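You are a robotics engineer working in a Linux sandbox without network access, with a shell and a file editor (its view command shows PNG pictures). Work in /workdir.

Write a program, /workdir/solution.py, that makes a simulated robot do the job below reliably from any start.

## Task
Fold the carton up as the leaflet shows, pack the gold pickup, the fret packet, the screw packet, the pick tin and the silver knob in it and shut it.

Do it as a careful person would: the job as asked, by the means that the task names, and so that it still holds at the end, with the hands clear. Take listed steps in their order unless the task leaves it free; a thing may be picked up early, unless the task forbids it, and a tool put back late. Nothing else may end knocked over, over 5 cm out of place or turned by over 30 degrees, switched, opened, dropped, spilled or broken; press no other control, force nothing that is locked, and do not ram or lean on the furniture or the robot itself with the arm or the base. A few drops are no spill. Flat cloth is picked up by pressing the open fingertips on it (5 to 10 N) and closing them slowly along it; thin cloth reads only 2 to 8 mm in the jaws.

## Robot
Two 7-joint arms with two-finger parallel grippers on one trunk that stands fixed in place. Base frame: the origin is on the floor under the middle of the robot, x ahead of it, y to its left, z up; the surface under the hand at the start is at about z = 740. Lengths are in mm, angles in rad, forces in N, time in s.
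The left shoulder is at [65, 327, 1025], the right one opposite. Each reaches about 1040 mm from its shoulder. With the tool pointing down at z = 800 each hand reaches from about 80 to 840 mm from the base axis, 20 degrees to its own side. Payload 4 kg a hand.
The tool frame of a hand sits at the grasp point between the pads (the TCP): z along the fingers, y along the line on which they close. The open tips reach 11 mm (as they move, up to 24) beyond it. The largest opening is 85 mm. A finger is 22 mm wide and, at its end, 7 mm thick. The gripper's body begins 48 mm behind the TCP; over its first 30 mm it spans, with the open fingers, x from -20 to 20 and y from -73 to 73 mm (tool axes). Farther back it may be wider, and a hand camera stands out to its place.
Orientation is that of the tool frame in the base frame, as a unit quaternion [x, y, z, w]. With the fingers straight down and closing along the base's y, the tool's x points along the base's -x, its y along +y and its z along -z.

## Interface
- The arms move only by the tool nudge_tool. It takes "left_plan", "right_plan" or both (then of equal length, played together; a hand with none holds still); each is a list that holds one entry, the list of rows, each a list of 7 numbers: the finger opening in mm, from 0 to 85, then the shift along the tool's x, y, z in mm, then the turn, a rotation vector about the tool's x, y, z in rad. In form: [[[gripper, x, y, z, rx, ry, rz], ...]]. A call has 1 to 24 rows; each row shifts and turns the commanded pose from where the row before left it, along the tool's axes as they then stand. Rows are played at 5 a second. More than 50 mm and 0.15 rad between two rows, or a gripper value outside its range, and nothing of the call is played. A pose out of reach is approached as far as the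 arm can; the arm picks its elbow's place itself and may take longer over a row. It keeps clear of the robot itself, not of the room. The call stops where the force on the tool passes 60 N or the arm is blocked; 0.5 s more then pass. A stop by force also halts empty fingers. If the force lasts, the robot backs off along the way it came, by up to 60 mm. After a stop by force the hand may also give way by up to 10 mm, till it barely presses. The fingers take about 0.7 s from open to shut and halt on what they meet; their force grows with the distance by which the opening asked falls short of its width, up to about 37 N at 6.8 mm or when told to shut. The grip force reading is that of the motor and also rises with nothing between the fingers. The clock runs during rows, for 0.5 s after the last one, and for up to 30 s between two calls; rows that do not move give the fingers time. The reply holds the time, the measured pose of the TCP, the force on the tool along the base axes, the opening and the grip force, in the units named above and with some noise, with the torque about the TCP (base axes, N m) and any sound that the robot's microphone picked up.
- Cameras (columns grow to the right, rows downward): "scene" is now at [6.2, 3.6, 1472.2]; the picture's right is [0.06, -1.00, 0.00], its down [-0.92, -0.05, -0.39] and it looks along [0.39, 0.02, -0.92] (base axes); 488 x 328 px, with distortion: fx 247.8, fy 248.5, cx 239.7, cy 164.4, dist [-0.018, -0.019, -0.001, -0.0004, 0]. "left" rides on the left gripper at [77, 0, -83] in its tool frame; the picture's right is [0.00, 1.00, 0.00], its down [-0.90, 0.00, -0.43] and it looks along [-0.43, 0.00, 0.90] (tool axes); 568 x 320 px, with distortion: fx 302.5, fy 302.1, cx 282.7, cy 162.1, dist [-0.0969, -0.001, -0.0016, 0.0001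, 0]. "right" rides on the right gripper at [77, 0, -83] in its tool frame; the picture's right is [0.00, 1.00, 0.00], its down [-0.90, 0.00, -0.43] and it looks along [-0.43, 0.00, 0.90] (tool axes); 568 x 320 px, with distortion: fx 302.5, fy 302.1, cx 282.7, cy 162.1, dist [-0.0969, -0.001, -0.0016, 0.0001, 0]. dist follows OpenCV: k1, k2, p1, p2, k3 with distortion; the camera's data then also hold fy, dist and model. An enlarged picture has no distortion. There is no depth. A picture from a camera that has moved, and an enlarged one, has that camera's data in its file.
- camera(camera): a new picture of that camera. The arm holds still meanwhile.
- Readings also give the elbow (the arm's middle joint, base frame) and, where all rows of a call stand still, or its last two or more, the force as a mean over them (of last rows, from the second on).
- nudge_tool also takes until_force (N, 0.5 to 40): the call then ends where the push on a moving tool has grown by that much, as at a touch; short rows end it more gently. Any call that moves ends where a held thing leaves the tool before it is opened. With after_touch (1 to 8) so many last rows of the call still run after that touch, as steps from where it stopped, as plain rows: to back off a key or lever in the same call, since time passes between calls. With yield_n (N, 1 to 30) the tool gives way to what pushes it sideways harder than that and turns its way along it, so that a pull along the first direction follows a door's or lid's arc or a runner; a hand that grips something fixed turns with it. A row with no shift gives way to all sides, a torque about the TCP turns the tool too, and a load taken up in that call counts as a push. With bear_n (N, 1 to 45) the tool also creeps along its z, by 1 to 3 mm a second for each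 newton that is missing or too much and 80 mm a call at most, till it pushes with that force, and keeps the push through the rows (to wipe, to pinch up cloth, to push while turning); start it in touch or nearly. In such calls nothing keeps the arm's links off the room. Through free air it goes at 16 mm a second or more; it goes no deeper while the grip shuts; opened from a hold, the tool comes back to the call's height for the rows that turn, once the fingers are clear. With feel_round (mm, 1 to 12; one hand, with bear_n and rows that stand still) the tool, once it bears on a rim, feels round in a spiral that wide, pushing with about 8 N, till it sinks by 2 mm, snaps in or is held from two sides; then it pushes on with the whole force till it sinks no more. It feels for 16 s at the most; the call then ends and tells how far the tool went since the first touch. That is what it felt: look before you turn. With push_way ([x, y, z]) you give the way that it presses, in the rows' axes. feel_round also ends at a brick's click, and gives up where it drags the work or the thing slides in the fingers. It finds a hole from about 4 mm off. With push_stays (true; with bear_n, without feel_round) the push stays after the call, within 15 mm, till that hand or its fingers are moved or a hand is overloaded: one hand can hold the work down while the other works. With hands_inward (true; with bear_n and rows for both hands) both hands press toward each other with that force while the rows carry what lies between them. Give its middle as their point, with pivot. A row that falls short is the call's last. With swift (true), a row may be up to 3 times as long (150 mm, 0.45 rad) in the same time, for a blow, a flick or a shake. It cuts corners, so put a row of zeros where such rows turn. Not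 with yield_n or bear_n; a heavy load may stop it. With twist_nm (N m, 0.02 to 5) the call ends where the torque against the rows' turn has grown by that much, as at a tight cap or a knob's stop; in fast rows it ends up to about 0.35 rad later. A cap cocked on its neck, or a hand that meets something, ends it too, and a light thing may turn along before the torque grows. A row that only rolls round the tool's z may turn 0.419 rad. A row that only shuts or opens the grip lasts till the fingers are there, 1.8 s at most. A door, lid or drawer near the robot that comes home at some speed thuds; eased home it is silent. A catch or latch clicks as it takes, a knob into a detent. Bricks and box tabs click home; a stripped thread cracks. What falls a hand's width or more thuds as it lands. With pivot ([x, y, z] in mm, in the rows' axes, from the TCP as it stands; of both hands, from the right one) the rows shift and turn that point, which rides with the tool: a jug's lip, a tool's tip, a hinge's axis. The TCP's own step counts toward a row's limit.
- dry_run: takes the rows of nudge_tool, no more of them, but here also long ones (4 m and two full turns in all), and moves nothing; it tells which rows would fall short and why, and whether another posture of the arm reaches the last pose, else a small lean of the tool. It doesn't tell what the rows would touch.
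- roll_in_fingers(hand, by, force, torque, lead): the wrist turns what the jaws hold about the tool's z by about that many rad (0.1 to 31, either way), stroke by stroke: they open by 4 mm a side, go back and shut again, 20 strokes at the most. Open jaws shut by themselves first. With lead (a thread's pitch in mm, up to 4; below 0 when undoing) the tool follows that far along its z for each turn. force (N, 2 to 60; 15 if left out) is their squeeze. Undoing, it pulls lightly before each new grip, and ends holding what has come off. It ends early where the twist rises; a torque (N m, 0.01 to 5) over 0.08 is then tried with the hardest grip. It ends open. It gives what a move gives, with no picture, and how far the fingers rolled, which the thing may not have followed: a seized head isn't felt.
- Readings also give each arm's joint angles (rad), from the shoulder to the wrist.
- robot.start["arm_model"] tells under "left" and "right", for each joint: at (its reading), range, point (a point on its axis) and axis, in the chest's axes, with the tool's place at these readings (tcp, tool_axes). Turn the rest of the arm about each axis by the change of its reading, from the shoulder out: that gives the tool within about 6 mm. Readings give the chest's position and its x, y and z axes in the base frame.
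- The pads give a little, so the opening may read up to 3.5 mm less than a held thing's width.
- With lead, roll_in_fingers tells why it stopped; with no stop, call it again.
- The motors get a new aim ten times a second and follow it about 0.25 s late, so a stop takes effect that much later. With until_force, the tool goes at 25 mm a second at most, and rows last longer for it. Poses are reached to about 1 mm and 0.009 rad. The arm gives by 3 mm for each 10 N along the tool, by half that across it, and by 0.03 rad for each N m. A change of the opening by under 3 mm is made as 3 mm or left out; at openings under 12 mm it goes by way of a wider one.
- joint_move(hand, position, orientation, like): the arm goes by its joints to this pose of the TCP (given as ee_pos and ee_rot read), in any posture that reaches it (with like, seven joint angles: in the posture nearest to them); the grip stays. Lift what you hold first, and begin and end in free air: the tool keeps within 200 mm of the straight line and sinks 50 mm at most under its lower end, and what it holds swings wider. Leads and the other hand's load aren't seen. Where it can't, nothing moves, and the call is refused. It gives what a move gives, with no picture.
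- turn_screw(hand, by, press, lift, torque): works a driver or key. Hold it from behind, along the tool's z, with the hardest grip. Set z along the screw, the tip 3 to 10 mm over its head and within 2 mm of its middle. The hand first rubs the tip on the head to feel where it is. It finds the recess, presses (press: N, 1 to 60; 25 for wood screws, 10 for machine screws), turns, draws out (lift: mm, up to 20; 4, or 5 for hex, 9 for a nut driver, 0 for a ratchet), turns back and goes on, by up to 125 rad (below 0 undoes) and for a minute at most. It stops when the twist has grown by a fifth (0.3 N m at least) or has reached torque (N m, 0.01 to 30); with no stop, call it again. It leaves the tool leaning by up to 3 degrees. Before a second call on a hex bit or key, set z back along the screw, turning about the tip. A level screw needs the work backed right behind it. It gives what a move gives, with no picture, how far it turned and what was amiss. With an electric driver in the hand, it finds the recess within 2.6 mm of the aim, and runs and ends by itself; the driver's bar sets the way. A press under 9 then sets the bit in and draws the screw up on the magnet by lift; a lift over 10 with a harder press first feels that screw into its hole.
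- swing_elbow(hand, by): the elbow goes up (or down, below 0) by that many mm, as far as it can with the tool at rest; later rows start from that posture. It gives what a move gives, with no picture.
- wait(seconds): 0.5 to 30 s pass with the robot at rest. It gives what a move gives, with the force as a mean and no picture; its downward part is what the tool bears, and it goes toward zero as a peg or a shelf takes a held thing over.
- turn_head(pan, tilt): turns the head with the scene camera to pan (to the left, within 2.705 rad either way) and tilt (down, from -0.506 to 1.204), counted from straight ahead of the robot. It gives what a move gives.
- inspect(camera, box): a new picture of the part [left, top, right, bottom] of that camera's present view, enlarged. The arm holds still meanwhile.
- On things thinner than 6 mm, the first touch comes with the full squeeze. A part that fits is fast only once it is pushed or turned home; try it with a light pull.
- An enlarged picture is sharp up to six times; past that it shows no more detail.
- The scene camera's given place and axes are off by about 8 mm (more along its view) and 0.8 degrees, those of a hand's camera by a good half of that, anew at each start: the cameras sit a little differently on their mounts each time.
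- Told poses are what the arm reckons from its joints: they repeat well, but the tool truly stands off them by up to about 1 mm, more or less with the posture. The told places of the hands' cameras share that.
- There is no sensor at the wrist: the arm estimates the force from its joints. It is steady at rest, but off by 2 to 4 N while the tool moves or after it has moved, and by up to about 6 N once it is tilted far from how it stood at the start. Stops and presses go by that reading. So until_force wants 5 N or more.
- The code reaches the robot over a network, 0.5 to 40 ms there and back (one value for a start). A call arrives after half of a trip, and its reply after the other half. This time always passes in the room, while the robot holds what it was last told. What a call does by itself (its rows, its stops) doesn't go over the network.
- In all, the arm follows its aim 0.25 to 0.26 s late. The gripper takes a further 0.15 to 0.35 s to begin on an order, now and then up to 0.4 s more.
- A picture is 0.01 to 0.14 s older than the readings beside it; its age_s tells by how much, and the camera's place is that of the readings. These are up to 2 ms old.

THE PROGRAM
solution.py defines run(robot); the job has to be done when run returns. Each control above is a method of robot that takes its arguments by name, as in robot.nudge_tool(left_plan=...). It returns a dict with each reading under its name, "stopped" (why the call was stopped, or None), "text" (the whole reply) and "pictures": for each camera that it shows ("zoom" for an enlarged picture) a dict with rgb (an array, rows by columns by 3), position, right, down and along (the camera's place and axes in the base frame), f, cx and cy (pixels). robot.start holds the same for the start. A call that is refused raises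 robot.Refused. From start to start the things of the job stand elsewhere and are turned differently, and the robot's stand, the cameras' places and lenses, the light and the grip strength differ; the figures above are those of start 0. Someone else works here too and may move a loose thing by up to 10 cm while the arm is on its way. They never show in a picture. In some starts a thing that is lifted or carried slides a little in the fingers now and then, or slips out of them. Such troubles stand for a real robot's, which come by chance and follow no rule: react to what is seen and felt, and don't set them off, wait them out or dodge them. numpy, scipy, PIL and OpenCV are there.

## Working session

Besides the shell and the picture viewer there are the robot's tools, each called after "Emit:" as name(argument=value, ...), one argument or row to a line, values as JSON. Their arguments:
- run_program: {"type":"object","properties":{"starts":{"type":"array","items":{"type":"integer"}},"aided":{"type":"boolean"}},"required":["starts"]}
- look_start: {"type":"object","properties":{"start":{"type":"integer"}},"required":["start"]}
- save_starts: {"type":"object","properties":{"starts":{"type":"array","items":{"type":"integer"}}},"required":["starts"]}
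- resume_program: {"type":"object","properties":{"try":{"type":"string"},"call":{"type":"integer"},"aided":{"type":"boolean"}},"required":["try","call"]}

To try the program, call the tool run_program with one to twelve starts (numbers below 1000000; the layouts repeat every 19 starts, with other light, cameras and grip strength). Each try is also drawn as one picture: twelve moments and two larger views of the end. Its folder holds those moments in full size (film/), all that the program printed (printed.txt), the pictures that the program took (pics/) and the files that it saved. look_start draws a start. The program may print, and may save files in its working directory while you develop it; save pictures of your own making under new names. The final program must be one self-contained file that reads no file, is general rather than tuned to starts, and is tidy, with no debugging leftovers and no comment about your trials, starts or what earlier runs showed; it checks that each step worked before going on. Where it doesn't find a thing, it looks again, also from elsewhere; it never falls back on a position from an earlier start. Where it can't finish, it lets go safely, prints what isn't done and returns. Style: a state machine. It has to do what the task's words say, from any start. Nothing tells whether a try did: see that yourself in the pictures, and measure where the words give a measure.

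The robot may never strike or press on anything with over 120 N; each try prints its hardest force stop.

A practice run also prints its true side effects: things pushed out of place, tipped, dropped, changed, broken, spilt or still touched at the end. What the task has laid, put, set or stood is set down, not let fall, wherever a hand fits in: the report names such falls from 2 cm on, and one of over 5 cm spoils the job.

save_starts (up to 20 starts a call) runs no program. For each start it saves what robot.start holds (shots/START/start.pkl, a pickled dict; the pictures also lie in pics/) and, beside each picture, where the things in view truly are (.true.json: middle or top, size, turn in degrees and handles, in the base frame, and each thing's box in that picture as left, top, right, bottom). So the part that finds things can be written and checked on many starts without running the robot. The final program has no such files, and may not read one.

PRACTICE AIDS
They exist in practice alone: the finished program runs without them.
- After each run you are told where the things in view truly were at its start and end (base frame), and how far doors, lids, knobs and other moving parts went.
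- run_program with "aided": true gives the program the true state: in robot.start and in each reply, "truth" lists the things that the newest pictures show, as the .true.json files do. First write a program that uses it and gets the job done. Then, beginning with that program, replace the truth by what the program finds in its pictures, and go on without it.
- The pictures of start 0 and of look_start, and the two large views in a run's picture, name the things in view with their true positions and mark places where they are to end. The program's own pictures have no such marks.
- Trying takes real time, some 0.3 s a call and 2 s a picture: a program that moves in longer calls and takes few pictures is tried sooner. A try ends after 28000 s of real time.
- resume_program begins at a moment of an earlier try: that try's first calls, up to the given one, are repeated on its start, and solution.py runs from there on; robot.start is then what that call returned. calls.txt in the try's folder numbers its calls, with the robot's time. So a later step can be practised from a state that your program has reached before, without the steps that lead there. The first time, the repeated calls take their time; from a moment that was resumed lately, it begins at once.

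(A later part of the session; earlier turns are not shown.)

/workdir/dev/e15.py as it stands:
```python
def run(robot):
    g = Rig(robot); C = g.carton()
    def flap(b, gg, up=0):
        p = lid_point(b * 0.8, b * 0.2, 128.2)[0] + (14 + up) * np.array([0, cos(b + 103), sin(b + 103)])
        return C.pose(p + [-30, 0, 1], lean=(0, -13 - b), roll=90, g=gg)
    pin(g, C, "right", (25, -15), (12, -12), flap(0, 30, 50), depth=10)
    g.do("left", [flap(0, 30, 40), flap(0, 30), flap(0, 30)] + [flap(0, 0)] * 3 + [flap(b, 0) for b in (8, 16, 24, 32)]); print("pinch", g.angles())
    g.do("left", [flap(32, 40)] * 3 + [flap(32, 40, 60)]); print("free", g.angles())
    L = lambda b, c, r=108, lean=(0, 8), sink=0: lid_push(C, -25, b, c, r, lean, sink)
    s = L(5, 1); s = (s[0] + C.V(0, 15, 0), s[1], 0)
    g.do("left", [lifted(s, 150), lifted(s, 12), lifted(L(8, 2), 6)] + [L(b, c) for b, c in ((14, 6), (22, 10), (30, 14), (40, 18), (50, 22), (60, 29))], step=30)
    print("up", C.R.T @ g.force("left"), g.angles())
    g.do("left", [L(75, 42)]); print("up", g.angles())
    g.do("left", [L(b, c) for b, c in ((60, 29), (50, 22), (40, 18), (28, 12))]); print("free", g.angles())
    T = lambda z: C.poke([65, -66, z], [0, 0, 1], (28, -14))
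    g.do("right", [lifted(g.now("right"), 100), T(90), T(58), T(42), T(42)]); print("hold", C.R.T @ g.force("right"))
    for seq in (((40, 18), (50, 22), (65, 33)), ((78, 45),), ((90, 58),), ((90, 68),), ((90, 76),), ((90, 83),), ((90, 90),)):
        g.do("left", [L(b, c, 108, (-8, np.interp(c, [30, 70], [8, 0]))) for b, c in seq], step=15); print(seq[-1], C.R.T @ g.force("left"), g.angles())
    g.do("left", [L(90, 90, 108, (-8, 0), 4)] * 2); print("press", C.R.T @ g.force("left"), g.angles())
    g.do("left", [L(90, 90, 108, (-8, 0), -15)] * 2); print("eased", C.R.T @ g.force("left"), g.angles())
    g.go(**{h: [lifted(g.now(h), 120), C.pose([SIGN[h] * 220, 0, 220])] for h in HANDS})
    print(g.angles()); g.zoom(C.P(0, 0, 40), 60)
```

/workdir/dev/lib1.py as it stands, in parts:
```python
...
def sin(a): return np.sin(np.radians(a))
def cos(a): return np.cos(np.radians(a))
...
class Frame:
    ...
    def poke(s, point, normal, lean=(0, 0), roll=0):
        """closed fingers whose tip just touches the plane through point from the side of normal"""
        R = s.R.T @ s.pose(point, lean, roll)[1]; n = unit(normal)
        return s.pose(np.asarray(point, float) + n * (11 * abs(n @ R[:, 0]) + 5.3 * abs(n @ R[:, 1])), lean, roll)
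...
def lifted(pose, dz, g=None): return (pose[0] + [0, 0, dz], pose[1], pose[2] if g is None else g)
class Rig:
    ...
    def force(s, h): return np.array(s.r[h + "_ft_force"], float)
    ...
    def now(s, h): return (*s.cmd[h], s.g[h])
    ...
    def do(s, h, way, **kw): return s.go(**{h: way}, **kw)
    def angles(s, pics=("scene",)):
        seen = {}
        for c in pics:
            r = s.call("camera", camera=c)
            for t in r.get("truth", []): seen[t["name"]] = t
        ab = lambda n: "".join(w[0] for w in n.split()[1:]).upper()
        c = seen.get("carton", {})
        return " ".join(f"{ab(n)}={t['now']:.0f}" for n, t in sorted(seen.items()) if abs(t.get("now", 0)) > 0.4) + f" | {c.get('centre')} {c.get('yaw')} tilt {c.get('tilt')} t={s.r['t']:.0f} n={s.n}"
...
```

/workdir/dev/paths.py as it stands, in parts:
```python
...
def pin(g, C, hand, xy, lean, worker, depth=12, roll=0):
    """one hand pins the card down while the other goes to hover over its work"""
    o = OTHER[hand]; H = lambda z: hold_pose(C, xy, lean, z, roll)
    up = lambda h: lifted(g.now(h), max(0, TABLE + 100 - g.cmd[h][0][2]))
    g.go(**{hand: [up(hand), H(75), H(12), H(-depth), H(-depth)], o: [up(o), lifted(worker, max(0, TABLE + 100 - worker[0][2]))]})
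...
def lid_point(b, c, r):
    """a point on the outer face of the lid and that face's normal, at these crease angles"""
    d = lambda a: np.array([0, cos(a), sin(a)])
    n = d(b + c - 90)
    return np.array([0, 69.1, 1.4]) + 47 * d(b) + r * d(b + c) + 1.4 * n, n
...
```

Emit:
resume_program(
  try="runs/026_start14",
  call=127,
  aided=true,
)

```text
start 14: the program ran to its end; ended at 246 s after 36 calls; force stops 0; side effects: none; picture: runs/027_start14/film.png
truly, at the start (base frame, mm): carton middle [511.0, 166.0, 741.0], turned -82.0 degrees; gold pickup middle [638.0, -194.0, 751.0], turned -97.0 degrees; carton inside top [512.0, 167.0, 743.0], turned -82.0 degrees; fret packet middle [576.0, -67.0, 749.0], turned 77.0 degrees; screw packet middle [324.0, -63.0, 750.0], turned -50.0 degrees; pick tin middle [418.0, -87.0, 748.0], turned 30.0 degrees; silver knob middle [441.0, -157.0, 750.0], turned 164.0 degrees; carton left side middle [492.0, 290.0, 741.0], turned to 0.0 degrees (shut 90.0, open 0.0); carton front wall middle [419.0, 153.0, 741.0], turned to -0.0 degrees (shut 90.0, open 0.0); carton back wall middle [602.0, 180.0, 741.0], turned to -0.0 degrees (shut 90.0, open 0.0); carton wall top middle [392.0, 149.0, 741.0], turned to -0.0 degrees (shut 90.0, open 0.0); carton left front ear middle [399.0, 276.0, 741.0], turned to -0.0 degrees (shut 90.0, open 0.0); carton left back ear middle [584.0, 303.0, 741.0], turned to 0.0 degrees (shut 90.0, open 0.0); carton inner wall middle [366.0, 145.0, 741.0], turned to 0.0 degrees (shut 90.0, open 0.0); carton right side middle [529.0, 43.0, 741.0], turned to 0.0 degrees (shut 90.0, open 0.0); carton lid middle [689.0, 193.0, 741.0], turned to -0.0 degrees (shut 90.0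, open 0.0)
truly, at the end (base frame, mm): carton middle [382.0, 182.0, 742.0], turned -88.0 degrees; gold pickup middle [638.0, -194.0, 751.0], turned -97.0 degrees; carton inside top [384.0, 182.0, 743.0], turned -88.0 degrees; fret packet middle [576.0, -67.0, 749.0], turned 77.0 degrees; screw packet middle [324.0, -63.0, 750.0], turned -50.0 degrees; pick tin middle [418.0, -87.0, 748.0], turned 30.0 degrees; silver knob middle [441.0, -157.0, 750.0], turned 164.0 degrees; carton right side middle [385.0, 80.0, 765.0], turned to 88.7 degrees (shut 90.0, open 0.0); carton left side middle [379.0, 284.0, 765.0], turned to 88.6 degrees (shut 90.0, open 0.0); carton right back ear middle [456.0, 108.0, 766.0], turned to 76.5 degrees (shut 90.0, open 0.0); carton left back ear middle [455.0, 262.0, 766.0], turned to 67.2 degrees (shut 90.0, open 0.0); carton left lid wing middle [551.0, 285.0, 783.0], turned to 89.9 degrees (shut 90.0, open 0.0); carton right lid wing middle [557.0, 93.0, 782.0], turned to 97.1 degrees (shut 90.0, open 0.0); carton wall top middle [316.0, 180.0, 789.0], turned to 78.9 degrees (shut 90.0, open 0.0); carton inner wall middle [320.0, 180.0, 767.0], turned to 100.0 degrees (shut 90.0, open 0.0); carton front wall middle [313.0, 180.0, 765.0], turned to 89.5 degrees (shut 90.0, open 0.0)
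truly, parts that move: carton left side turns from 90 (shut) to 0 (open) degrees: 0 at the start, 0 to 88.8 on the way, 88.6 at the end; carton front wall turns from 90 (shut) to 0 (open) degrees: -0 at the start, -0 to 90.6 on the way, 89.5 at the end; carton back wall turns from 90 (shut) to 0 (open) degrees: -0 at the start, -0.2 to 10.4 on the way, -0.1 at the end; carton wall top turns from 90 (shut) to 0 (open) degrees: -0 at the start, -0 to 80.6 on the way, 78.9 at the end; carton left front ear turns from 90 (shut) to 0 (open) degrees: -0 at the start, -0 to -0 on the way, -0 at the end; carton left back ear turns from 90 (shut) to 0 (open) degrees: 0 at the start, 0 to 67.2 on the way, 67.2 at the end; carton inner wall turns from 90 (shut) to 0 (open) degrees: 0 at the start, 0 to 108.1 on the way, 100 at the end; carton right side turns from 90 (shut) to 0 (open) degrees: 0 at the start, 0 to 88.8 on the way, 88.7 at the end
pinch BW=10 FW=90 IW=100 LS=88 L=27 RBE=77 RLW=97 RS=89 WT=79 | [384.0, 182.0, 742.0] -88.0 tilt 0 t=216 n=4
free FW=90 IW=100 LBE=67 LS=88 L=5 RBE=77 RS=89 WT=79 | [384.0, 182.0, 741.0] -88.0 tilt 0 t=218 n=6
up [-0.8  0.5 -0.5] FW=90 IW=100 LBE=67 LS=89 LF=95 RBE=77 RS=89 WT=79 | [382.0, 183.0, 741.0] -88.0 tilt 0 t=225 n=9
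up FW=90 IW=100 LBE=67 LS=89 L=22 RBE=77 RS=89 WT=79 | [382.0, 183.0, 741.0] -88.0 tilt 0 t=226 n=11
free FW=90 IW=100 LLW=90 L=22 LF=96 RBE=77 RS=89 WT=79 | [382.0, 183.0, 741.0] -88.0 tilt 0 t=228 n=13
hold [ 3.5 -0.8  9.8]
(65, 33) [ 0.4 -1.  -1.2] FW=90 IW=100 LBE=67 LLW=90 LS=89 L=22 LF=96 RBE=76 RS=89 WT=79 | [382.0, 182.0, 741.0] -88.0 tilt 0 t=234 n=16
(78, 45) [-0.1  0.2 -1.5] FW=90 IW=100 LBE=67 LS=89 L=22 LF=96 RBE=76 RLW=97 RS=89 WT=79 | [382.0, 182.0, 741.0] -88.0 tilt 0 t=236 n=18
(90, 58) [ 1.5  0.2 -0.6] FW=90 IW=100 LBE=67 LLW=90 LS=89 L=22 RBE=76 RLW=97 RS=89 WT=79 | [382.0, 182.0, 741.0] -88.0 tilt 0 t=237 n=20
(90, 68) [ 0.7 -0.  -1. ] FW=90 IW=100 LBE=67 LLW=90 LS=89 L=22 RBE=76 RLW=97 RS=89 WT=79 | [382.0, 182.0, 741.0] -88.0 tilt 0 t=238 n=22
(90, 76) [-0.5  0.1 -1.8] FW=90 IW=100 LBE=67 LLW=90 LS=89 L=22 RBE=76 RLW=97 RS=89 WT=79 | [382.0, 182.0, 741.0] -88.0 tilt 0 t=239 n=24
(90, 83) [-0.3 -0.2 -0.6] FW=90 IW=100 LBE=67 LLW=90 LS=89 L=22 RBE=76 RLW=97 RS=89 WT=79 | [382.0, 182.0, 741.0] -88.0 tilt 0 t=240 n=26
(90, 90) [ 0.5 -0.  -0.5] FW=90 IW=100 LBE=67 LLW=90 LS=89 L=22 RBE=76 RLW=97 RS=89 WT=79 | [382.0, 182.0, 741.0] -88.0 tilt 0 t=241 n=28
press [-0.  -0.3 -0.5] FW=90 IW=100 LBE=67 LLW=90 LS=89 L=22 RBE=76 RLW=97 RS=89 WT=79 | [382.0, 182.0, 741.0] -88.0 tilt 0 t=242 n=30
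eased [ 0.   0.4 -1.4] FW=90 IW=100 LBE=67 LLW=90 LS=89 L=22 RBE=76 RLW=97 RS=89 WT=79 | [382.0, 182.0, 741.0] -88.0 tilt 0 t=242 n=32
FW=90 IW=100 LBE=67 LLW=90 LS=89 RBE=76 RLW=97 RS=89 WT=79 | [382.0, 182.0, 742.0] -88.0 tilt 0 t=246 n=34
```

```bash
cd /workdir; python3 - <<'EOF'
s=open('dev/e15.py').read()
s=s.replace('lid_point(b * 0.8, b * 0.2, 128.2)','lid_point(b * 0.2, b * 0.8, 128.2)').replace('(8, 16, 24, 32)','(10, 20, 30, 40, 48)').replace('flap(32','flap(48')
s=s.replace('pin(g, C, "right", (25, -15), (12, -12), flap(0, 30, 50), depth=10)','pin(g, C, "right", (45, -25), (12, -12), flap(0, 30, 50), depth=10)')
a=s.index('    s = L(5, 1)'); b=s.index('    T = lambda')
s=s[:a]+'''    U = lambda y, z: C.poke([-25, y, z], [0, 1, 0], (0, 6))
    low = [U(116.1 + 128.2 * cos(c) - 3, 1.4 + 128.2 * sin(c) - 14) for c in (12, 22, 33, 45, 58, 72, 90)]
    g.do("left", [lifted(g.now("left"), 40), U(255, 170), U(255, 14)] + low, step=30)
    print("up", C.R.T @ g.force("left"), g.angles())
    g.do("left", [U(66, 114)], step=20); print("up", C.R.T @ g.force("left"), g.angles())
    g.do("left", [U(116, 114), U(160, 114), U(200, 114)]); print("free", g.angles())
    if g.truth["carton back wall"]["now"] < 20: return
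'''+s[b:]
s=s.replace('(((40, 18), (50, 22), (65, 33))','(((50, 22), (65, 33))')
open('dev/e15.py','w').write(s)
EOF
cat dev/lib1.py dev/paths.py dev/e15.py > solution.py
```

```text
(no output)
```

Emit:
resume_program(
  try="runs/026_start14",
  call=127,
  aided=true,
)

```text
start 14: the program ran to its end; ended at 233 s after 13 calls; force stops 0; side effects: spares is still touched; picture: runs/028_start14/film.png
truly, at the start (base frame, mm): carton middle [511.0, 166.0, 741.0], turned -82.0 degrees; gold pickup middle [638.0, -194.0, 751.0], turned -97.0 degrees; carton inside top [512.0, 167.0, 743.0], turned -82.0 degrees; fret packet middle [576.0, -67.0, 749.0], turned 77.0 degrees; screw packet middle [324.0, -63.0, 750.0], turned -50.0 degrees; pick tin middle [418.0, -87.0, 748.0], turned 30.0 degrees; silver knob middle [441.0, -157.0, 750.0], turned 164.0 degrees; carton left side middle [492.0, 290.0, 741.0], turned to 0.0 degrees (shut 90.0, open 0.0); carton front wall middle [419.0, 153.0, 741.0], turned to -0.0 degrees (shut 90.0, open 0.0); carton back wall middle [602.0, 180.0, 741.0], turned to -0.0 degrees (shut 90.0, open 0.0); carton wall top middle [392.0, 149.0, 741.0], turned to -0.0 degrees (shut 90.0, open 0.0); carton left front ear middle [399.0, 276.0, 741.0], turned to -0.0 degrees (shut 90.0, open 0.0); carton left back ear middle [584.0, 303.0, 741.0], turned to 0.0 degrees (shut 90.0, open 0.0); carton inner wall middle [366.0, 145.0, 741.0], turned to 0.0 degrees (shut 90.0, open 0.0); carton right side middle [529.0, 43.0, 741.0], turned to 0.0 degrees (shut 90.0, open 0.0); carton lid middle [689.0, 193.0, 741.0], turned to -0.0 degrees (shut 90.0, open 0.0)
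truly, at the end (base frame, mm): carton middle [384.0, 182.0, 741.0], turned -88.0 degrees; gold pickup middle [638.0, -194.0, 751.0], turned -97.0 degrees; carton inside top [385.0, 182.0, 743.0], turned -88.0 degrees; fret packet middle [576.0, -67.0, 749.0], turned 77.0 degrees; screw packet middle [324.0, -63.0, 750.0], turned -50.0 degrees; pick tin middle [418.0, -87.0, 748.0], turned 30.0 degrees; silver knob middle [441.0, -157.0, 750.0], turned 164.0 degrees; carton inner wall middle [322.0, 181.0, 767.0], turned to 100.1 degrees (shut 90.0, open 0.0); carton right side middle [386.0, 80.0, 765.0], turned to 88.7 degrees (shut 90.0, open 0.0); carton front wall middle [314.0, 180.0, 765.0], turned to 89.5 degrees (shut 90.0, open 0.0); carton wall top middle [318.0, 180.0, 789.0], turned to 78.9 degrees (shut 90.0, open 0.0); carton lid flap middle [618.0, 188.0, 785.0], turned to 101.5 degrees (shut 90.0, open 0.0); carton right back ear middle [458.0, 108.0, 765.0], turned to 76.6 degrees (shut 90.0, open 0.0); carton lid middle [563.0, 187.0, 755.0], turned to 11.7 degrees (shut 90.0, open 0.0); carton left lid wing middle [559.0, 284.0, 772.0], turned to 89.9 degrees (shut 90.0, open 0.0); carton back wall middle [476.0, 185.0, 741.0], turned to 0.0 degrees (shut 90.0, open 0.0)
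truly, parts that move: carton left side turns from 90 (shut) to 0 (open) degrees: 0 at the start, 0 to 88.7 on the way, 88.6 at the end; carton front wall turns from 90 (shut) to 0 (open) degrees: -0 at the start, -0 to 89.5 on the way, 89.5 at the end; carton back wall turns from 90 (shut) to 0 (open) degrees: -0 at the start, -0.1 to 10.1 on the way, 0 at the end; carton wall top turns from 90 (shut) to 0 (open) degrees: -0 at the start, -0 to 78.9 on the way, 78.9 at the end; carton left front ear turns from 90 (shut) to 0 (open) degrees: -0 at the start, -0 to -0 on the way, -0 at the end; carton left back ear turns from 90 (shut) to 0 (open) degrees: 0 at the start, 0 to 67.2 on the way, 67.2 at the end; carton inner wall turns from 90 (shut) to 0 (open) degrees: 0 at the start, 0 to 100.1 on the way, 100.1 at the end; carton right side turns from 90 (shut) to 0 (open) degrees: 0 at the start, 0 to 88.8 on the way, 88.7 at the end
pinch BW=10 FW=90 LLW=90 L=38 LF=103 RBE=77 RLW=97 RS=89 WT=79 | [384.0, 182.0, 741.0] -88.0 tilt 0 t=216 n=4
   > left hand out of reach, approached as far as the arm can: row 4 (row 4: joint 4 at its end (1 is at the shoulder); short by 9.0 mm and 0.0 rad)
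free FW=90 LBE=67 LLW=90 L=12 LF=102 RBE=77 RS=89 WT=79 | [384.0, 182.0, 741.0] -88.0 tilt 0 t=221 n=6
up [-0.1  0.3 -0.8] FW=90 LBE=67 LLW=90 L=12 LF=102 RBE=77 RS=89 WT=79 | [384.0, 182.0, 741.0] -88.0 tilt 0 t=229 n=9
up [ 0.3  0.7 -1. ] FW=90 LBE=67 LLW=90 L=12 LF=102 RBE=77 RS=89 WT=79 | [384.0, 182.0, 741.0] -88.0 tilt 0 t=230 n=11
free FW=90 LLW=90 LS=89 L=12 LF=102 RBE=77 RS=89 WT=79 | [384.0, 182.0, 741.0] -88.0 tilt 0 t=232 n=13
```

```bash
cd /workdir; ls; ls dev; ls runs | tail -8; wc -l dev/*.py
```

```text
dev
pics
runs
shots
solution.py
start0
tmp
chk.py
clear.py
e1.py
e10.py
e11.py
e12.py
e13.py
e14.py
e15.py
e2.py
e3.py
e4.py
e5.py
e6.py
e7.py
e8.py
e9.py
kin.py
lib0.py
lib1.py
mont.py
opt.py
paths.py
rect.py
021_start14
022_start14
023_start14
024_start14
025_start14
026_start14
027_start14
028_start14
    4 dev/chk.py
   66 dev/clear.py
   38 dev/e1.py
   11 dev/e10.py
   28 dev/e11.py
   18 dev/e12.py
   17 dev/e13.py
   21 dev/e14.py
   24 dev/e15.py
   26 dev/e2.py
   30 dev/e3.py
   34 dev/e4.py
   37 dev/e5.py
   48 dev/e6.py
   18 dev/e7.py
   32 dev/e8.py
   27 dev/e9.py
   38 dev/kin.py
   88 dev/lib0.py
  109 dev/lib1.py
   21 dev/mont.py
   30 dev/opt.py
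   95 dev/paths.py
   24 dev/rect.py
  884 total
```

```bash
cd /workdir; cat dev/lib1.py; cat dev/paths.py
```

```text
import time
import numpy as np, cv2
from scipy.spatial.transform import Rotation as Rot
np.set_printoptions(precision=1, suppress=True, linewidth=200)
HANDS = ("left", "right")
OTHER = {"left": "right", "right": "left"}
SIGN = {"left": -1, "right": 1}
TABLE = 740.0
DOWN = np.array([[0., -1, 0], [-1, 0, 0], [0, 0, -1]])
def unit(v):
    v = np.asarray(v, float); return v / np.linalg.norm(v)
def rz(a): return Rot.from_euler("z", a, degrees=True).as_matrix()
def sin(a): return np.sin(np.radians(a))
def cos(a): return np.cos(np.radians(a))
def reach(g): return float(np.interp(g, [0, 20, 40, 50, 60, 72, 85], [24.4, 24.7, 23.0, 21.5, 19.4, 16.0, 11.2]))
class Frame:
    def __init__(s, x, y, yaw): s.c = np.array([x, y, TABLE]); s.yaw = yaw; s.R = rz(yaw)
    def P(s, *v): return s.c + s.R @ np.array(v, float).ravel()
    def V(s, *v): return s.R @ np.array(v, float).ravel()
    def inv(s, p): return s.R.T @ (np.asarray(p) - s.c)
    def poke(s, point, normal, lean=(0, 0), roll=0):
        """closed fingers whose tip just touches the plane through point from the side of normal"""
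        R = s.R.T @ s.pose(point, lean, roll)[1]; n = unit(normal)
        return s.pose(np.asarray(point, float) + n * (11 * abs(n @ R[:, 0]) + 5.3 * abs(n @ R[:, 1])), lean, roll)
    def pose(s, tip, lean=(0, 0), roll=0, g=0.0, pad=None, up=0.0):
        R = Rot.from_rotvec(np.radians([-lean[1], lean[0], 0])).as_matrix() @ rz(roll) @ DOWN
        side = 0 if pad is None else np.sign(R[:2, 1] @ pad) * g / 2
        return (s.P(np.asarray(tip, float) - R @ [0, side, reach(g) - up]), s.R @ R, g)
def lifted(pose, dz, g=None): return (pose[0] + [0, 0, dz], pose[1], pose[2] if g is None else g)
class Rig:
    def __init__(s, robot):
        s.robot = robot; s.r = robot.start
        s.g = {h: float(np.clip(s.r[h + "_gripper_width"], 0, 85)) for h in HANDS}
        s.cmd = {h: s.meas(h) for h in HANDS}
        s.truth = {}; s.note(s.r); s.n = 0
    def note(s, r):
        for t in r.get("truth", []) or []: s.truth[t["name"]] = t
    def meas(s, h): return np.array(s.r[h + "_ee_pos"], float), Rot.from_quat(s.r[h + "_ee_rot"]).as_matrix()
    def force(s, h): return np.array(s.r[h + "_ft_force"], float)
    def err(s, h): return s.meas(h)[0] - s.cmd[h][0]
    def now(s, h): return (*s.cmd[h], s.g[h])
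    def sync(s, h): s.cmd[h] = s.meas(h)
    def call(s, name, **kw):
        r = getattr(s.robot, name)(**kw); s.n += 1
        if "left_ee_pos" in r: s.r = r
        s.note(r)
        for l in r.get("text", "").splitlines():
            if any(w in l.lower() for w in ("sound", "click", "thud", "short", "crack")): print("   >", l[:160])
        return r
    def go(s, left=None, right=None, step=45.0, turn=0.14, **kw):
        ways = {h: w for h, w in (("left", left), ("right", right)) if w}
        n = max(len(w) for w in ways.values())
        rows = {h: [] for h in ways}; poses = {h: [] for h in ways}
        cur = {h: s.cmd[h] for h in ways}
        for i in range(n):
            tg = {h: w[min(i, len(w) - 1)] for h, w in ways.items()}
            k = 1
            for h in ways:
                k = max(k, int(np.ceil(np.linalg.norm(tg[h][0] - cur[h][0]) / step - 1e-6)),
                        int(np.ceil(Rot.from_matrix(cur[h][1].T @ tg[h][1]).magnitude() / turn - 1e-6)))
            for h in ways:
                p0, R0 = cur[h]; p1, R1, g = tg[h]
                rv = Rot.from_matrix(R0.T @ R1).as_rotvec() / k
                p, R = p0, R0
                for j in range(1, k + 1):
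                    q = p0 + (p1 - p0) * j / k
                    rows[h].append([float(g), *map(float, R.T @ (q - p)), *map(float, rv)])
                    p, R = q, R @ Rot.from_rotvec(rv).as_matrix()
                    poses[h].append((p, R))
                cur[h] = (p, R)
        tot = len(next(iter(rows.values())))
        cuts = list(range(tot % 24 or 24, tot + 1, 24))
        for a, b in zip([0] + cuts, cuts):
            r = s.call("nudge_tool", **{h + "_plan": [rows[h][a:b]] for h in ways}, **kw)
            for h in ways:
                s.cmd[h] = poses[h][b - 1]; s.g[h] = rows[h][b - 1][0]
            if r["stopped"]:
                if "as was asked" not in r["stopped"]: print("  STOP", r["stopped"][:100])
                for h in HANDS: s.sync(h)
                break
        return r
    def do(s, h, way, **kw): return s.go(**{h: way}, **kw)
    def angles(s, pics=("scene",)):
        seen = {}
        for c in pics:
            r = s.call("camera", camera=c)
            for t in r.get("truth", []): seen[t["name"]] = t
        ab = lambda n: "".join(w[0] for w in n.split()[1:]).upper()
        c = seen.get("carton", {})
        return " ".join(f"{ab(n)}={t['now']:.0f}" for n, t in sorted(seen.items()) if abs(t.get("now", 0)) > 0.4) + f" | {c.get('centre')} {c.get('yaw')} tilt {c.get('tilt')} t={s.r['t']:.0f} n={s.n}"
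    def carton(s):
        T = {}
        for c in ("scene",):
            for t in s.call("camera", camera=c).get("truth", []): T[t["name"]] = t
        pv = {"left side": (-101.5, 0), "right side": (101.5, 0), "front wall": (0, -69.1), "back wall": (0, 69.1)}
        t = T.get("carton") or s.truth["carton"]
        A = [(0, 0)] + [v for k, v in pv.items() if "carton " + k in T]; B = [t["centre"][:2]] + [T["carton " + k]["pivot"][:2] for k in pv if "carton " + k in T]
        a = np.array(A) @ [1, 1j]; b = np.array(B) @ [1, 1j]
        if len(a) < 3: return Frame(*t["centre"][:2], t["yaw"])
        w = np.sum((b - b.mean()) * np.conj(a - a.mean())) / np.sum(abs(a - a.mean())**2)
        th = (np.angle(w) * len(a) + np.radians(t["yaw"])) / (len(a) + 1); c = b.mean() - np.exp(1j * th) * a.mean()
        return Frame(c.real, c.imag, np.degrees(th))
    def zoom(s, P, half=40, cam="scene", pic=None):
        pic = pic or s.call("camera", camera=cam)["pictures"][cam]
        d = np.asarray(P, float) - pic["position"]
        u = pic["cx"] + pic["f"] * (d @ pic["right"]) / (d @ pic["along"]); v = pic["cy"] + pic["f"] * (d @ pic["down"]) / (d @ pic["along"])
        H, W = pic["rgb"].shape[:2]; hv = half * H / W
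        u = np.clip(u, half, W - half); v = np.clip(v, hv, H - hv)
        return s.call("inspect", camera=cam, box=[int(u - half), int(v - hv), int(u + half), int(v + hv)])
def lift_path(C, hinge, out, w, end, roll=0, press=8.0, g=40):
    """the pad of one open finger takes a flat panel by its edge and swings it up"""
    h, u = np.array(hinge, float), np.array(out, float)
    at = lambda d, z, lean=6: C.pose([*(h + d * u), z], lean=lean * u, roll=roll, g=g, pad=u)
    r, q = w - press, w - 9
    start = [at(w + 6, 30), at(w + 6, 5), at(w + 6, -1.5), at(w + 6, -1.5), at(w + 1, -1.5), at(w - 2, -1.5)] + [at(r, -1.5)] * 3
    quick = [at(r * cos(a), (r + 3) * sin(a)) for a in (17, 33, 50)]
    rest = [at(q * cos(a) + 1.4, 1.4 + q * sin(a), lean) for a, lean in ((62, 12), (end, 18))]
    return start + quick + rest + [at(q * cos(end) + 20, w + 20, 18)]
def fold_path(C, hinge, out, r, angles, roll=0, lean=30):
    """closed fingers push a raised panel over from behind"""
    h, u = np.array([*hinge, 1.4]), np.array([*out, 0.0]); z = np.array([0, 0, 1.0]); way = []
    for a in angles:
        d, n = u * cos(a) + z * sin(a), u * sin(a) - z * cos(a)
        way.append(C.poke(h + r * d + 1.4 * n, n, lean * u[:2], roll))
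    return way
def ear_path(C, sx, sy, angles, r=44, z=12):
    out = []
    for a in angles:
        d = np.array([-sx * sin(a), sy * cos(a)]); n = np.array([sx * cos(a), sy * sin(a)])
        c = np.array([sx * 101.5, sy * 65.8]) + r * d + n * (1.4 + 12 * abs(n[0]) + 11 * abs(n[1]))
        out.append(C.pose([*c, z], lean=(0, sy * np.interp(a, [0, 90], [0, 10]))))
    return out
def inner_wall(wall, top, r):
    """(y, z) of a point on the outer face of the inner wall, and that face's normal, at these crease angles"""
    d = lambda a: np.array([-cos(a), sin(a)])
    n = d(wall + 2 * top - 90)
    return np.array([-69.1, 1.4]) + 47 * d(wall) + 6.9 * d(wall + top) + r * d(wall + 2 * top) + 1.4 * n, n
def front_flick(C, X, roll, press=11):
    at = lambda y, z, lean=6: C.pose([X, y, z], lean=(0, -lean), roll=roll, g=40, pad=(0, -1))
    e = -167.3; r = 98.2 - press
    pre = [at(e - 6, 30), at(e - 6, 5), at(e - 6, -1.5), at(e - 6, -1.5), at(e - 1, -1.5), at(e + 2, -1.5)] + [at(e + press, -1.5)] * 2
    return pre, [at(-69.1 - (r - d) * cos(a), (r + 3 - d) * sin(a)) for a, d in ((10, 0), (26, 2), (43, 5), (60, 8))]
def front_lift(C, X, roll):
    at = lambda y, z, lean: C.pose([X, y, z], lean=(0, -lean), roll=roll, g=40, pad=(0, -1))
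    way = [at(-135, 100, 15), at(-180, 70, 20), at(-180, 4, 20), at(-156, 4, 20)]
    return way + [at(*inner_wall(a, b, q)[0], l) for a, b, q, l in ((10, 5, 32, 20), (20, 10, 32, 20), (30, 14, 32, 20), (42, 19, 32, 20), (54, 23, 32, 22), (66, 28, 32, 26), (78, 33, 32, 30), (90, 38, 32, 30), (90, 45, 32, 30))]
def roll_path(C, X, roll):
    """the back finger rolls the inner wall over while the front finger keeps the front wall upright"""
    at = lambda y, z, lam, g: C.pose([X, y, z], lean=(0, -lam), roll=roll, g=g, pad=(0, 1))
    out = [at(-135, 110, 25, 50), at(-135, 66, 25, 50)]
    for a, b, lam in ((46, 18, 25), (58, 23, 25), (70, 28, 25), (80, 32, 25), (90, 37, 25), (90, 45, 22), (90, 52, 18), (90, 60, 12), (90, 68, 6), (90, 75, 0), (90, 81, 0)):
        p, n = inner_wall(a, b, 32 if b < 50 else 35)
        y, z = p + n * 5.3 * max(0, -n @ [cos(lam), sin(lam)])
        out.append(at(y, z, lam, min(50, (y + 71) / cos(lam)) if b > 35 else 50))
    return out
def hold_pose(C, xy, lean, z, roll=0): return C.poke([*xy, 2.8 + z], [0, 0, 1], lean, roll)
def pin(g, C, hand, xy, lean, worker, depth=12, roll=0):
    """one hand pins the card down while the other goes to hover over its work"""
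    o = OTHER[hand]; H = lambda z: hold_pose(C, xy, lean, z, roll)
    up = lambda h: lifted(g.now(h), max(0, TABLE + 100 - g.cmd[h][0][2]))
    g.go(**{hand: [up(hand), H(75), H(12), H(-depth), H(-depth)], o: [up(o), lifted(worker, max(0, TABLE + 100 - worker[0][2]))]})
def drag(g, x, y, yaw):
    for i in range(6):
        C = g.carton(); d = np.array([x, y, yaw]) - [*C.c[:2], C.yaw]
        if np.hypot(*d[:2]) < 8 and abs(d[2]) < 3: return C
        d *= 1.25; m = np.hypot(*d[:2]) + abs(d[2]) * 1.6
        if m > 110: d *= 110 / m; m = 110
        def two(u, s, z):
            c = C.c[:2] + u * d[:2]; a = (u - 0.5) * d[2]
            return Frame(*c, -90 + a).pose([s * 90, 0, z], lean=(s * 8, 0))
        us = np.linspace(0, 1, int(m / 5) + 3)
        g.go(**{h: [two(0, SIGN[h], z) for z in (60, 12, -3, -3)] + [two(u, SIGN[h], -3) for u in us] + [two(1, SIGN[h], -3), two(1, SIGN[h], 60)] for h in HANDS})
    return g.carton()
def edge_paths(C, hinge, out, w, end, roll=0, press=10.0, g=36, leans=(18, 30)):
    """preload, flick and fold waypoints for a single flat panel, worked with the pad of one open finger"""
    h, u = np.array(hinge, float), np.array(out, float)
    at = lambda d, z, lean=6.5: C.pose([*(h + d * u), z], lean=lean * u, roll=roll, g=g, pad=u)
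    r, q = w - press, w - 10
    pre = [at(w + 6, 30), at(w + 6, 5), at(w + 6, -1.5), at(w + 6, -1.5), at(w + 1, -1.5), at(w - 2, -1.5)] + [at(r, -1.5)] * 2
    flick = [at(r * cos(a), (r + 4) * sin(a)) for a in (17, 36, 56)]
    under = [at(r * cos(56), w + 12, 10), at(w + 10, w + 5, leans[0]), at(w + 10, 4, leans[0]), at(q, 4, leans[0])]
    arc = lambda a: at(q * cos(a) + 1.4 * sin(a), 1.4 + q * sin(a) - 1.4 * cos(a), np.interp(a, [40, 100], leans))
    return pre, flick, under, arc
def crease(g, C, hand, hinge, out, w, end, hold, xy, lean, roll=0, leans=(18, 30), extra=0):
    o = OTHER[hand]
    pre, flick, under, arc = edge_paths(C, hinge, out, w, end, roll, leans=leans)
    pin(g, C, o, xy, lean, pre[0], depth=16); H = g.now(o)
    g.go(**{hand: pre, o: [H] * 5 + [(H[0] + C.V(*out, 0) * 5, H[1], 0)]}); e1 = C.R.T @ g.err(hand)
    g.do(hand, flick); e2 = C.R.T @ g.err(hand)
    g.do(hand, under[:2]); print("flick", e1, e2, g.angles())
    A = np.linspace(20, end, 11)
    g.do(hand, under[2:] + [arc(a) for a in A] + [lifted(arc(end), -extra)] * 2); print("fold", C.R.T @ g.force(hand), C.R.T @ g.err(hand), g.angles())
    if hold: g.call("wait", seconds=hold)
    g.do(hand, [arc(a) for a in (end - 20, 130, 110, 90, 75)] + [lifted(arc(75), 60)]); print("free", g.angles())
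def lid_point(b, c, r):
    """a point on the outer face of the lid and that face's normal, at these crease angles"""
    d = lambda a: np.array([0, cos(a), sin(a)])
    n = d(b + c - 90)
    return np.array([0, 69.1, 1.4]) + 47 * d(b) + r * d(b + c) + 1.4 * n, n
def lid_push(C, X, b, c, r, lean=(0, 0), sink=0):
    p, n = lid_point(b, c, r)
    if b + c < 90 - lean[1]:
        q = lid_point(b, c, 128.2)[0]; p = q - (128.2 - r) * np.array([0, sin(lean[1]), cos(lean[1])]); n = np.array([0, cos(lean[1]), -sin(lean[1])])
    return C.poke(p + [X, 0, 0] - sink * n, n, lean)
```

```bash
cd /workdir; for f in e11 e12 e14 e15; do echo "#### $f"; cat dev/$f.py; done
```

```text
#### e11
def side(g, C, hand, end, hold):
    s = SIGN[hand]; o = OTHER[hand]
    way = lift_path(C, (s * 101.5, 15), (s, 0), 47.8, 78)
    pin(g, C, o, (s * 8, -15), (-s * 25, -6), way[0], depth=14)
    print("pin", g.force(o), g.err(o), g.err(hand))
    g.do(hand, way); print("lift", g.err(hand), g.err(o), g.angles())
    F = lambda A, r=37: fold_path(C, (s * 101.5, 15), (s, 0), r, A)
    g.do(hand, [lifted(F([25], 56)[0], 45)] * 2 + F([25], 56) + F([25, 40, 55, 70, 85, 100, 115, 130, end - 8, end, end, end]))
    print("fold", C.R.T @ g.force(hand), C.R.T @ g.err(hand), g.angles())
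    g.call("wait", seconds=hold); print("held", C.R.T @ g.force(hand), g.angles())
    g.do(hand, F([130, 110, 90, 70, 60]) + [lifted(F([60])[0], 60)]); print("free", g.angles())
def ear(g, C, hand, sy, end, hold=0):
    s = SIGN[hand]; o = OTHER[hand]
    way = ear_path(C, s, sy, [-45, *np.linspace(-25, end, 11), end])
    pin(g, C, o, (-s * 15, -sy * 28), (-s * 18, -sy * 10), way[0], depth=9)
    g.do(hand, way); print("ear", s, sy, end, C.R.T @ g.force(hand), C.R.T @ g.err(hand), g.err(o), g.angles())
    back = ear_path(C, s, sy, [end - 20, 110, 90, 70, 55])
    g.do(hand, back + [lifted(back[-1], 70)]); print("free", g.angles())
def run(robot):
    g = Rig(robot)
    C = drag(g, 450, 180, -90); print(C.c, C.yaw)
    side(g, C, "right", 152, 10)
    side(g, C, "left", 144, 28)
    C = g.carton(); print(C.c, C.yaw)
    ear(g, C, "left", 1, 140); ear(g, C, "left", -1, 150)
    ear(g, C, "right", 1, 155); ear(g, C, "right", -1, 160)
    g.go(**{h: [lifted(g.now(h), 80), C.pose([SIGN[h] * 220, 0, 170])] for h in HANDS})
    print(g.angles()); g.zoom(C.P(0, 0, 20), 55)
#### e12
def run(robot):
    g = Rig(robot); C = Frame(457.3, 182, -87.8)
    pre, up = front_flick(C, 20, -90); way = front_lift(C, 20, -90)
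    pin(g, C, "left", (-3, 45), (-3, 30), pre[0], depth=16)
    H = g.now("left")
    g.go(right=pre, left=[H] * 5 + [(H[0] + C.V(0, -8, 0), H[1], 0)]); print("pre", C.R.T @ g.err("right"), C.R.T @ g.force("left"))
    g.do("right", up); print("up", C.R.T @ g.err("right"), g.angles())
    g.go(right=way[:3], left=[H]); print("set", g.angles())
    g.do("right", way[3:7], step=20); print("lift", C.R.T @ g.err("right"), g.angles())
    g.do("right", way[7:]); print("over", C.R.T @ g.force("right"), g.err("right"), g.angles()); g.zoom(C.P(0, -40, 40), 55)
    C = g.carton(); R = roll_path(C, 20, -90)
    g.do("right", way[:-6:-1] + [lifted(way[-5], 40), R[0]]); print("free", g.angles())
    if g.truth["carton front wall"]["now"] < 20: return
    for a, b in ((1, 6), (6, 8), (8, 10), (10, 13)):
        g.do("right", [w for w in R[a:b] for _ in (0, 1)], step=12); print("roll", b, C.R.T @ g.force("right"), g.err("right"), g.r["right_gripper_width"], g.angles()); g.zoom(C.P(0, -40, 40), 55)
    P = lambda gg, z=14: C.pose([20, -65.6, z], roll=-90, g=gg)
    g.do("right", [P(14)] * 3 + [P(5)] * 5); print("pinch", C.R.T @ g.force("right"), g.r["right_gripper_width"], g.angles())
    g.do("right", [P(30)] * 4 + [P(30, 90)]); print("free", g.angles()); g.zoom(C.P(0, -40, 40), 55)
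#### e14
def run(robot):
    g = Rig(robot); C = Frame(459, 181, -87.8)
    p, R = g.meas("left")
    g.go(left=[(p + [0, 0, 10], R, 0), (p + [0, 0, 90], R, 0)]); g.sync("left")
    g.go(left=[C.pose([-200, 50, 200])])
    P = lambda z, gg=0, y=-64, F=C: F.pose([0, y, z], roll=-90, g=gg)
    g.do("right", [P(80), P(60), P(60)])
    for z in (46, 42, 38):
        r = g.do("right", [P(z)] * 2); print(z, g.force("right"), g.angles())
    print([l for l in r["text"].splitlines() if ":" not in l[:25]])
    D = Frame(380, 180, -90)
    g.do("right", [P(70), P(70, 40), P(70, 40), P(25, 40, -65.6), P(25, 5, -65.6), P(25, 5, -65.6), P(25, 5, -65.6), P(25, 5, -65.6)])
    g.do("right", [P(25, 5, -65.6, D)], step=15); g.do("right", [P(25, 40, -65.6, D)] * 3 + [P(90, 40, -65.6, D)])
    C = g.carton(); print(g.angles())
    crease(g, C, "left", (-45, 244.3), (0, 1), 39.2, 178, 8, (30, 150), (18, -20), roll=90, leans=(14, 22), extra=2)
    C = g.carton()
    crease(g, C, "left", (-97.2, 195), (-1, 0), 39.1, 178, 0, (5, 165), (25, -6), extra=2)
    C = g.carton()
    crease(g, C, "right", (97.2, 195), (1, 0), 39.1, 165, 5, (-5, 165), (-25, -6))
    g.go(**{h: [lifted(g.now(h), 80), C.pose([SIGN[h] * 220, 100, 170])] for h in HANDS})
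    print(g.angles()); g.zoom(C.P(0, 80, 20), 70)
#### e15
def run(robot):
    g = Rig(robot); C = g.carton()
    def flap(b, gg, up=0):
        p = lid_point(b * 0.2, b * 0.8, 128.2)[0] + (14 + up) * np.array([0, cos(b + 103), sin(b + 103)])
        return C.pose(p + [-30, 0, 1], lean=(0, -13 - b), roll=90, g=gg)
    pin(g, C, "right", (45, -25), (12, -12), flap(0, 30, 50), depth=10)
    g.do("left", [flap(0, 30, 40), flap(0, 30), flap(0, 30)] + [flap(0, 0)] * 3 + [flap(b, 0) for b in (10, 20, 30, 40, 48)]); print("pinch", g.angles())
    g.do("left", [flap(48, 40)] * 3 + [flap(48, 40, 60)]); print("free", g.angles())
    L = lambda b, c, r=108, lean=(0, 8), sink=0: lid_push(C, -25, b, c, r, lean, sink)
    U = lambda y, z: C.poke([-25, y, z], [0, 1, 0], (0, 6))
    low = [U(116.1 + 128.2 * cos(c) - 3, 1.4 + 128.2 * sin(c) - 14) for c in (12, 22, 33, 45, 58, 72, 90)]
    g.do("left", [lifted(g.now("left"), 40), U(255, 170), U(255, 14)] + low, step=30)
    print("up", C.R.T @ g.force("left"), g.angles())
    g.do("left", [U(66, 114)], step=20); print("up", C.R.T @ g.force("left"), g.angles())
    g.do("left", [U(116, 114), U(160, 114), U(200, 114)]); print("free", g.angles())
    if g.truth["carton back wall"]["now"] < 20: return
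    T = lambda z: C.poke([65, -66, z], [0, 0, 1], (28, -14))
    g.do("right", [lifted(g.now("right"), 100), T(90), T(58), T(42), T(42)]); print("hold", C.R.T @ g.force("right"))
    for seq in (((50, 22), (65, 33)), ((78, 45),), ((90, 58),), ((90, 68),), ((90, 76),), ((90, 83),), ((90, 90),)):
        g.do("left", [L(b, c, 108, (-8, np.interp(c, [30, 70], [8, 0]))) for b, c in seq], step=15); print(seq[-1], C.R.T @ g.force("left"), g.angles())
    g.do("left", [L(90, 90, 108, (-8, 0), 4)] * 2); print("press", C.R.T @ g.force("left"), g.angles())
    g.do("left", [L(90, 90, 108, (-8, 0), -15)] * 2); print("eased", C.R.T @ g.force("left"), g.angles())
    g.go(**{h: [lifted(g.now(h), 120), C.pose([SIGN[h] * 220, 0, 220])] for h in HANDS})
    print(g.angles()); g.zoom(C.P(0, 0, 40), 60)
```

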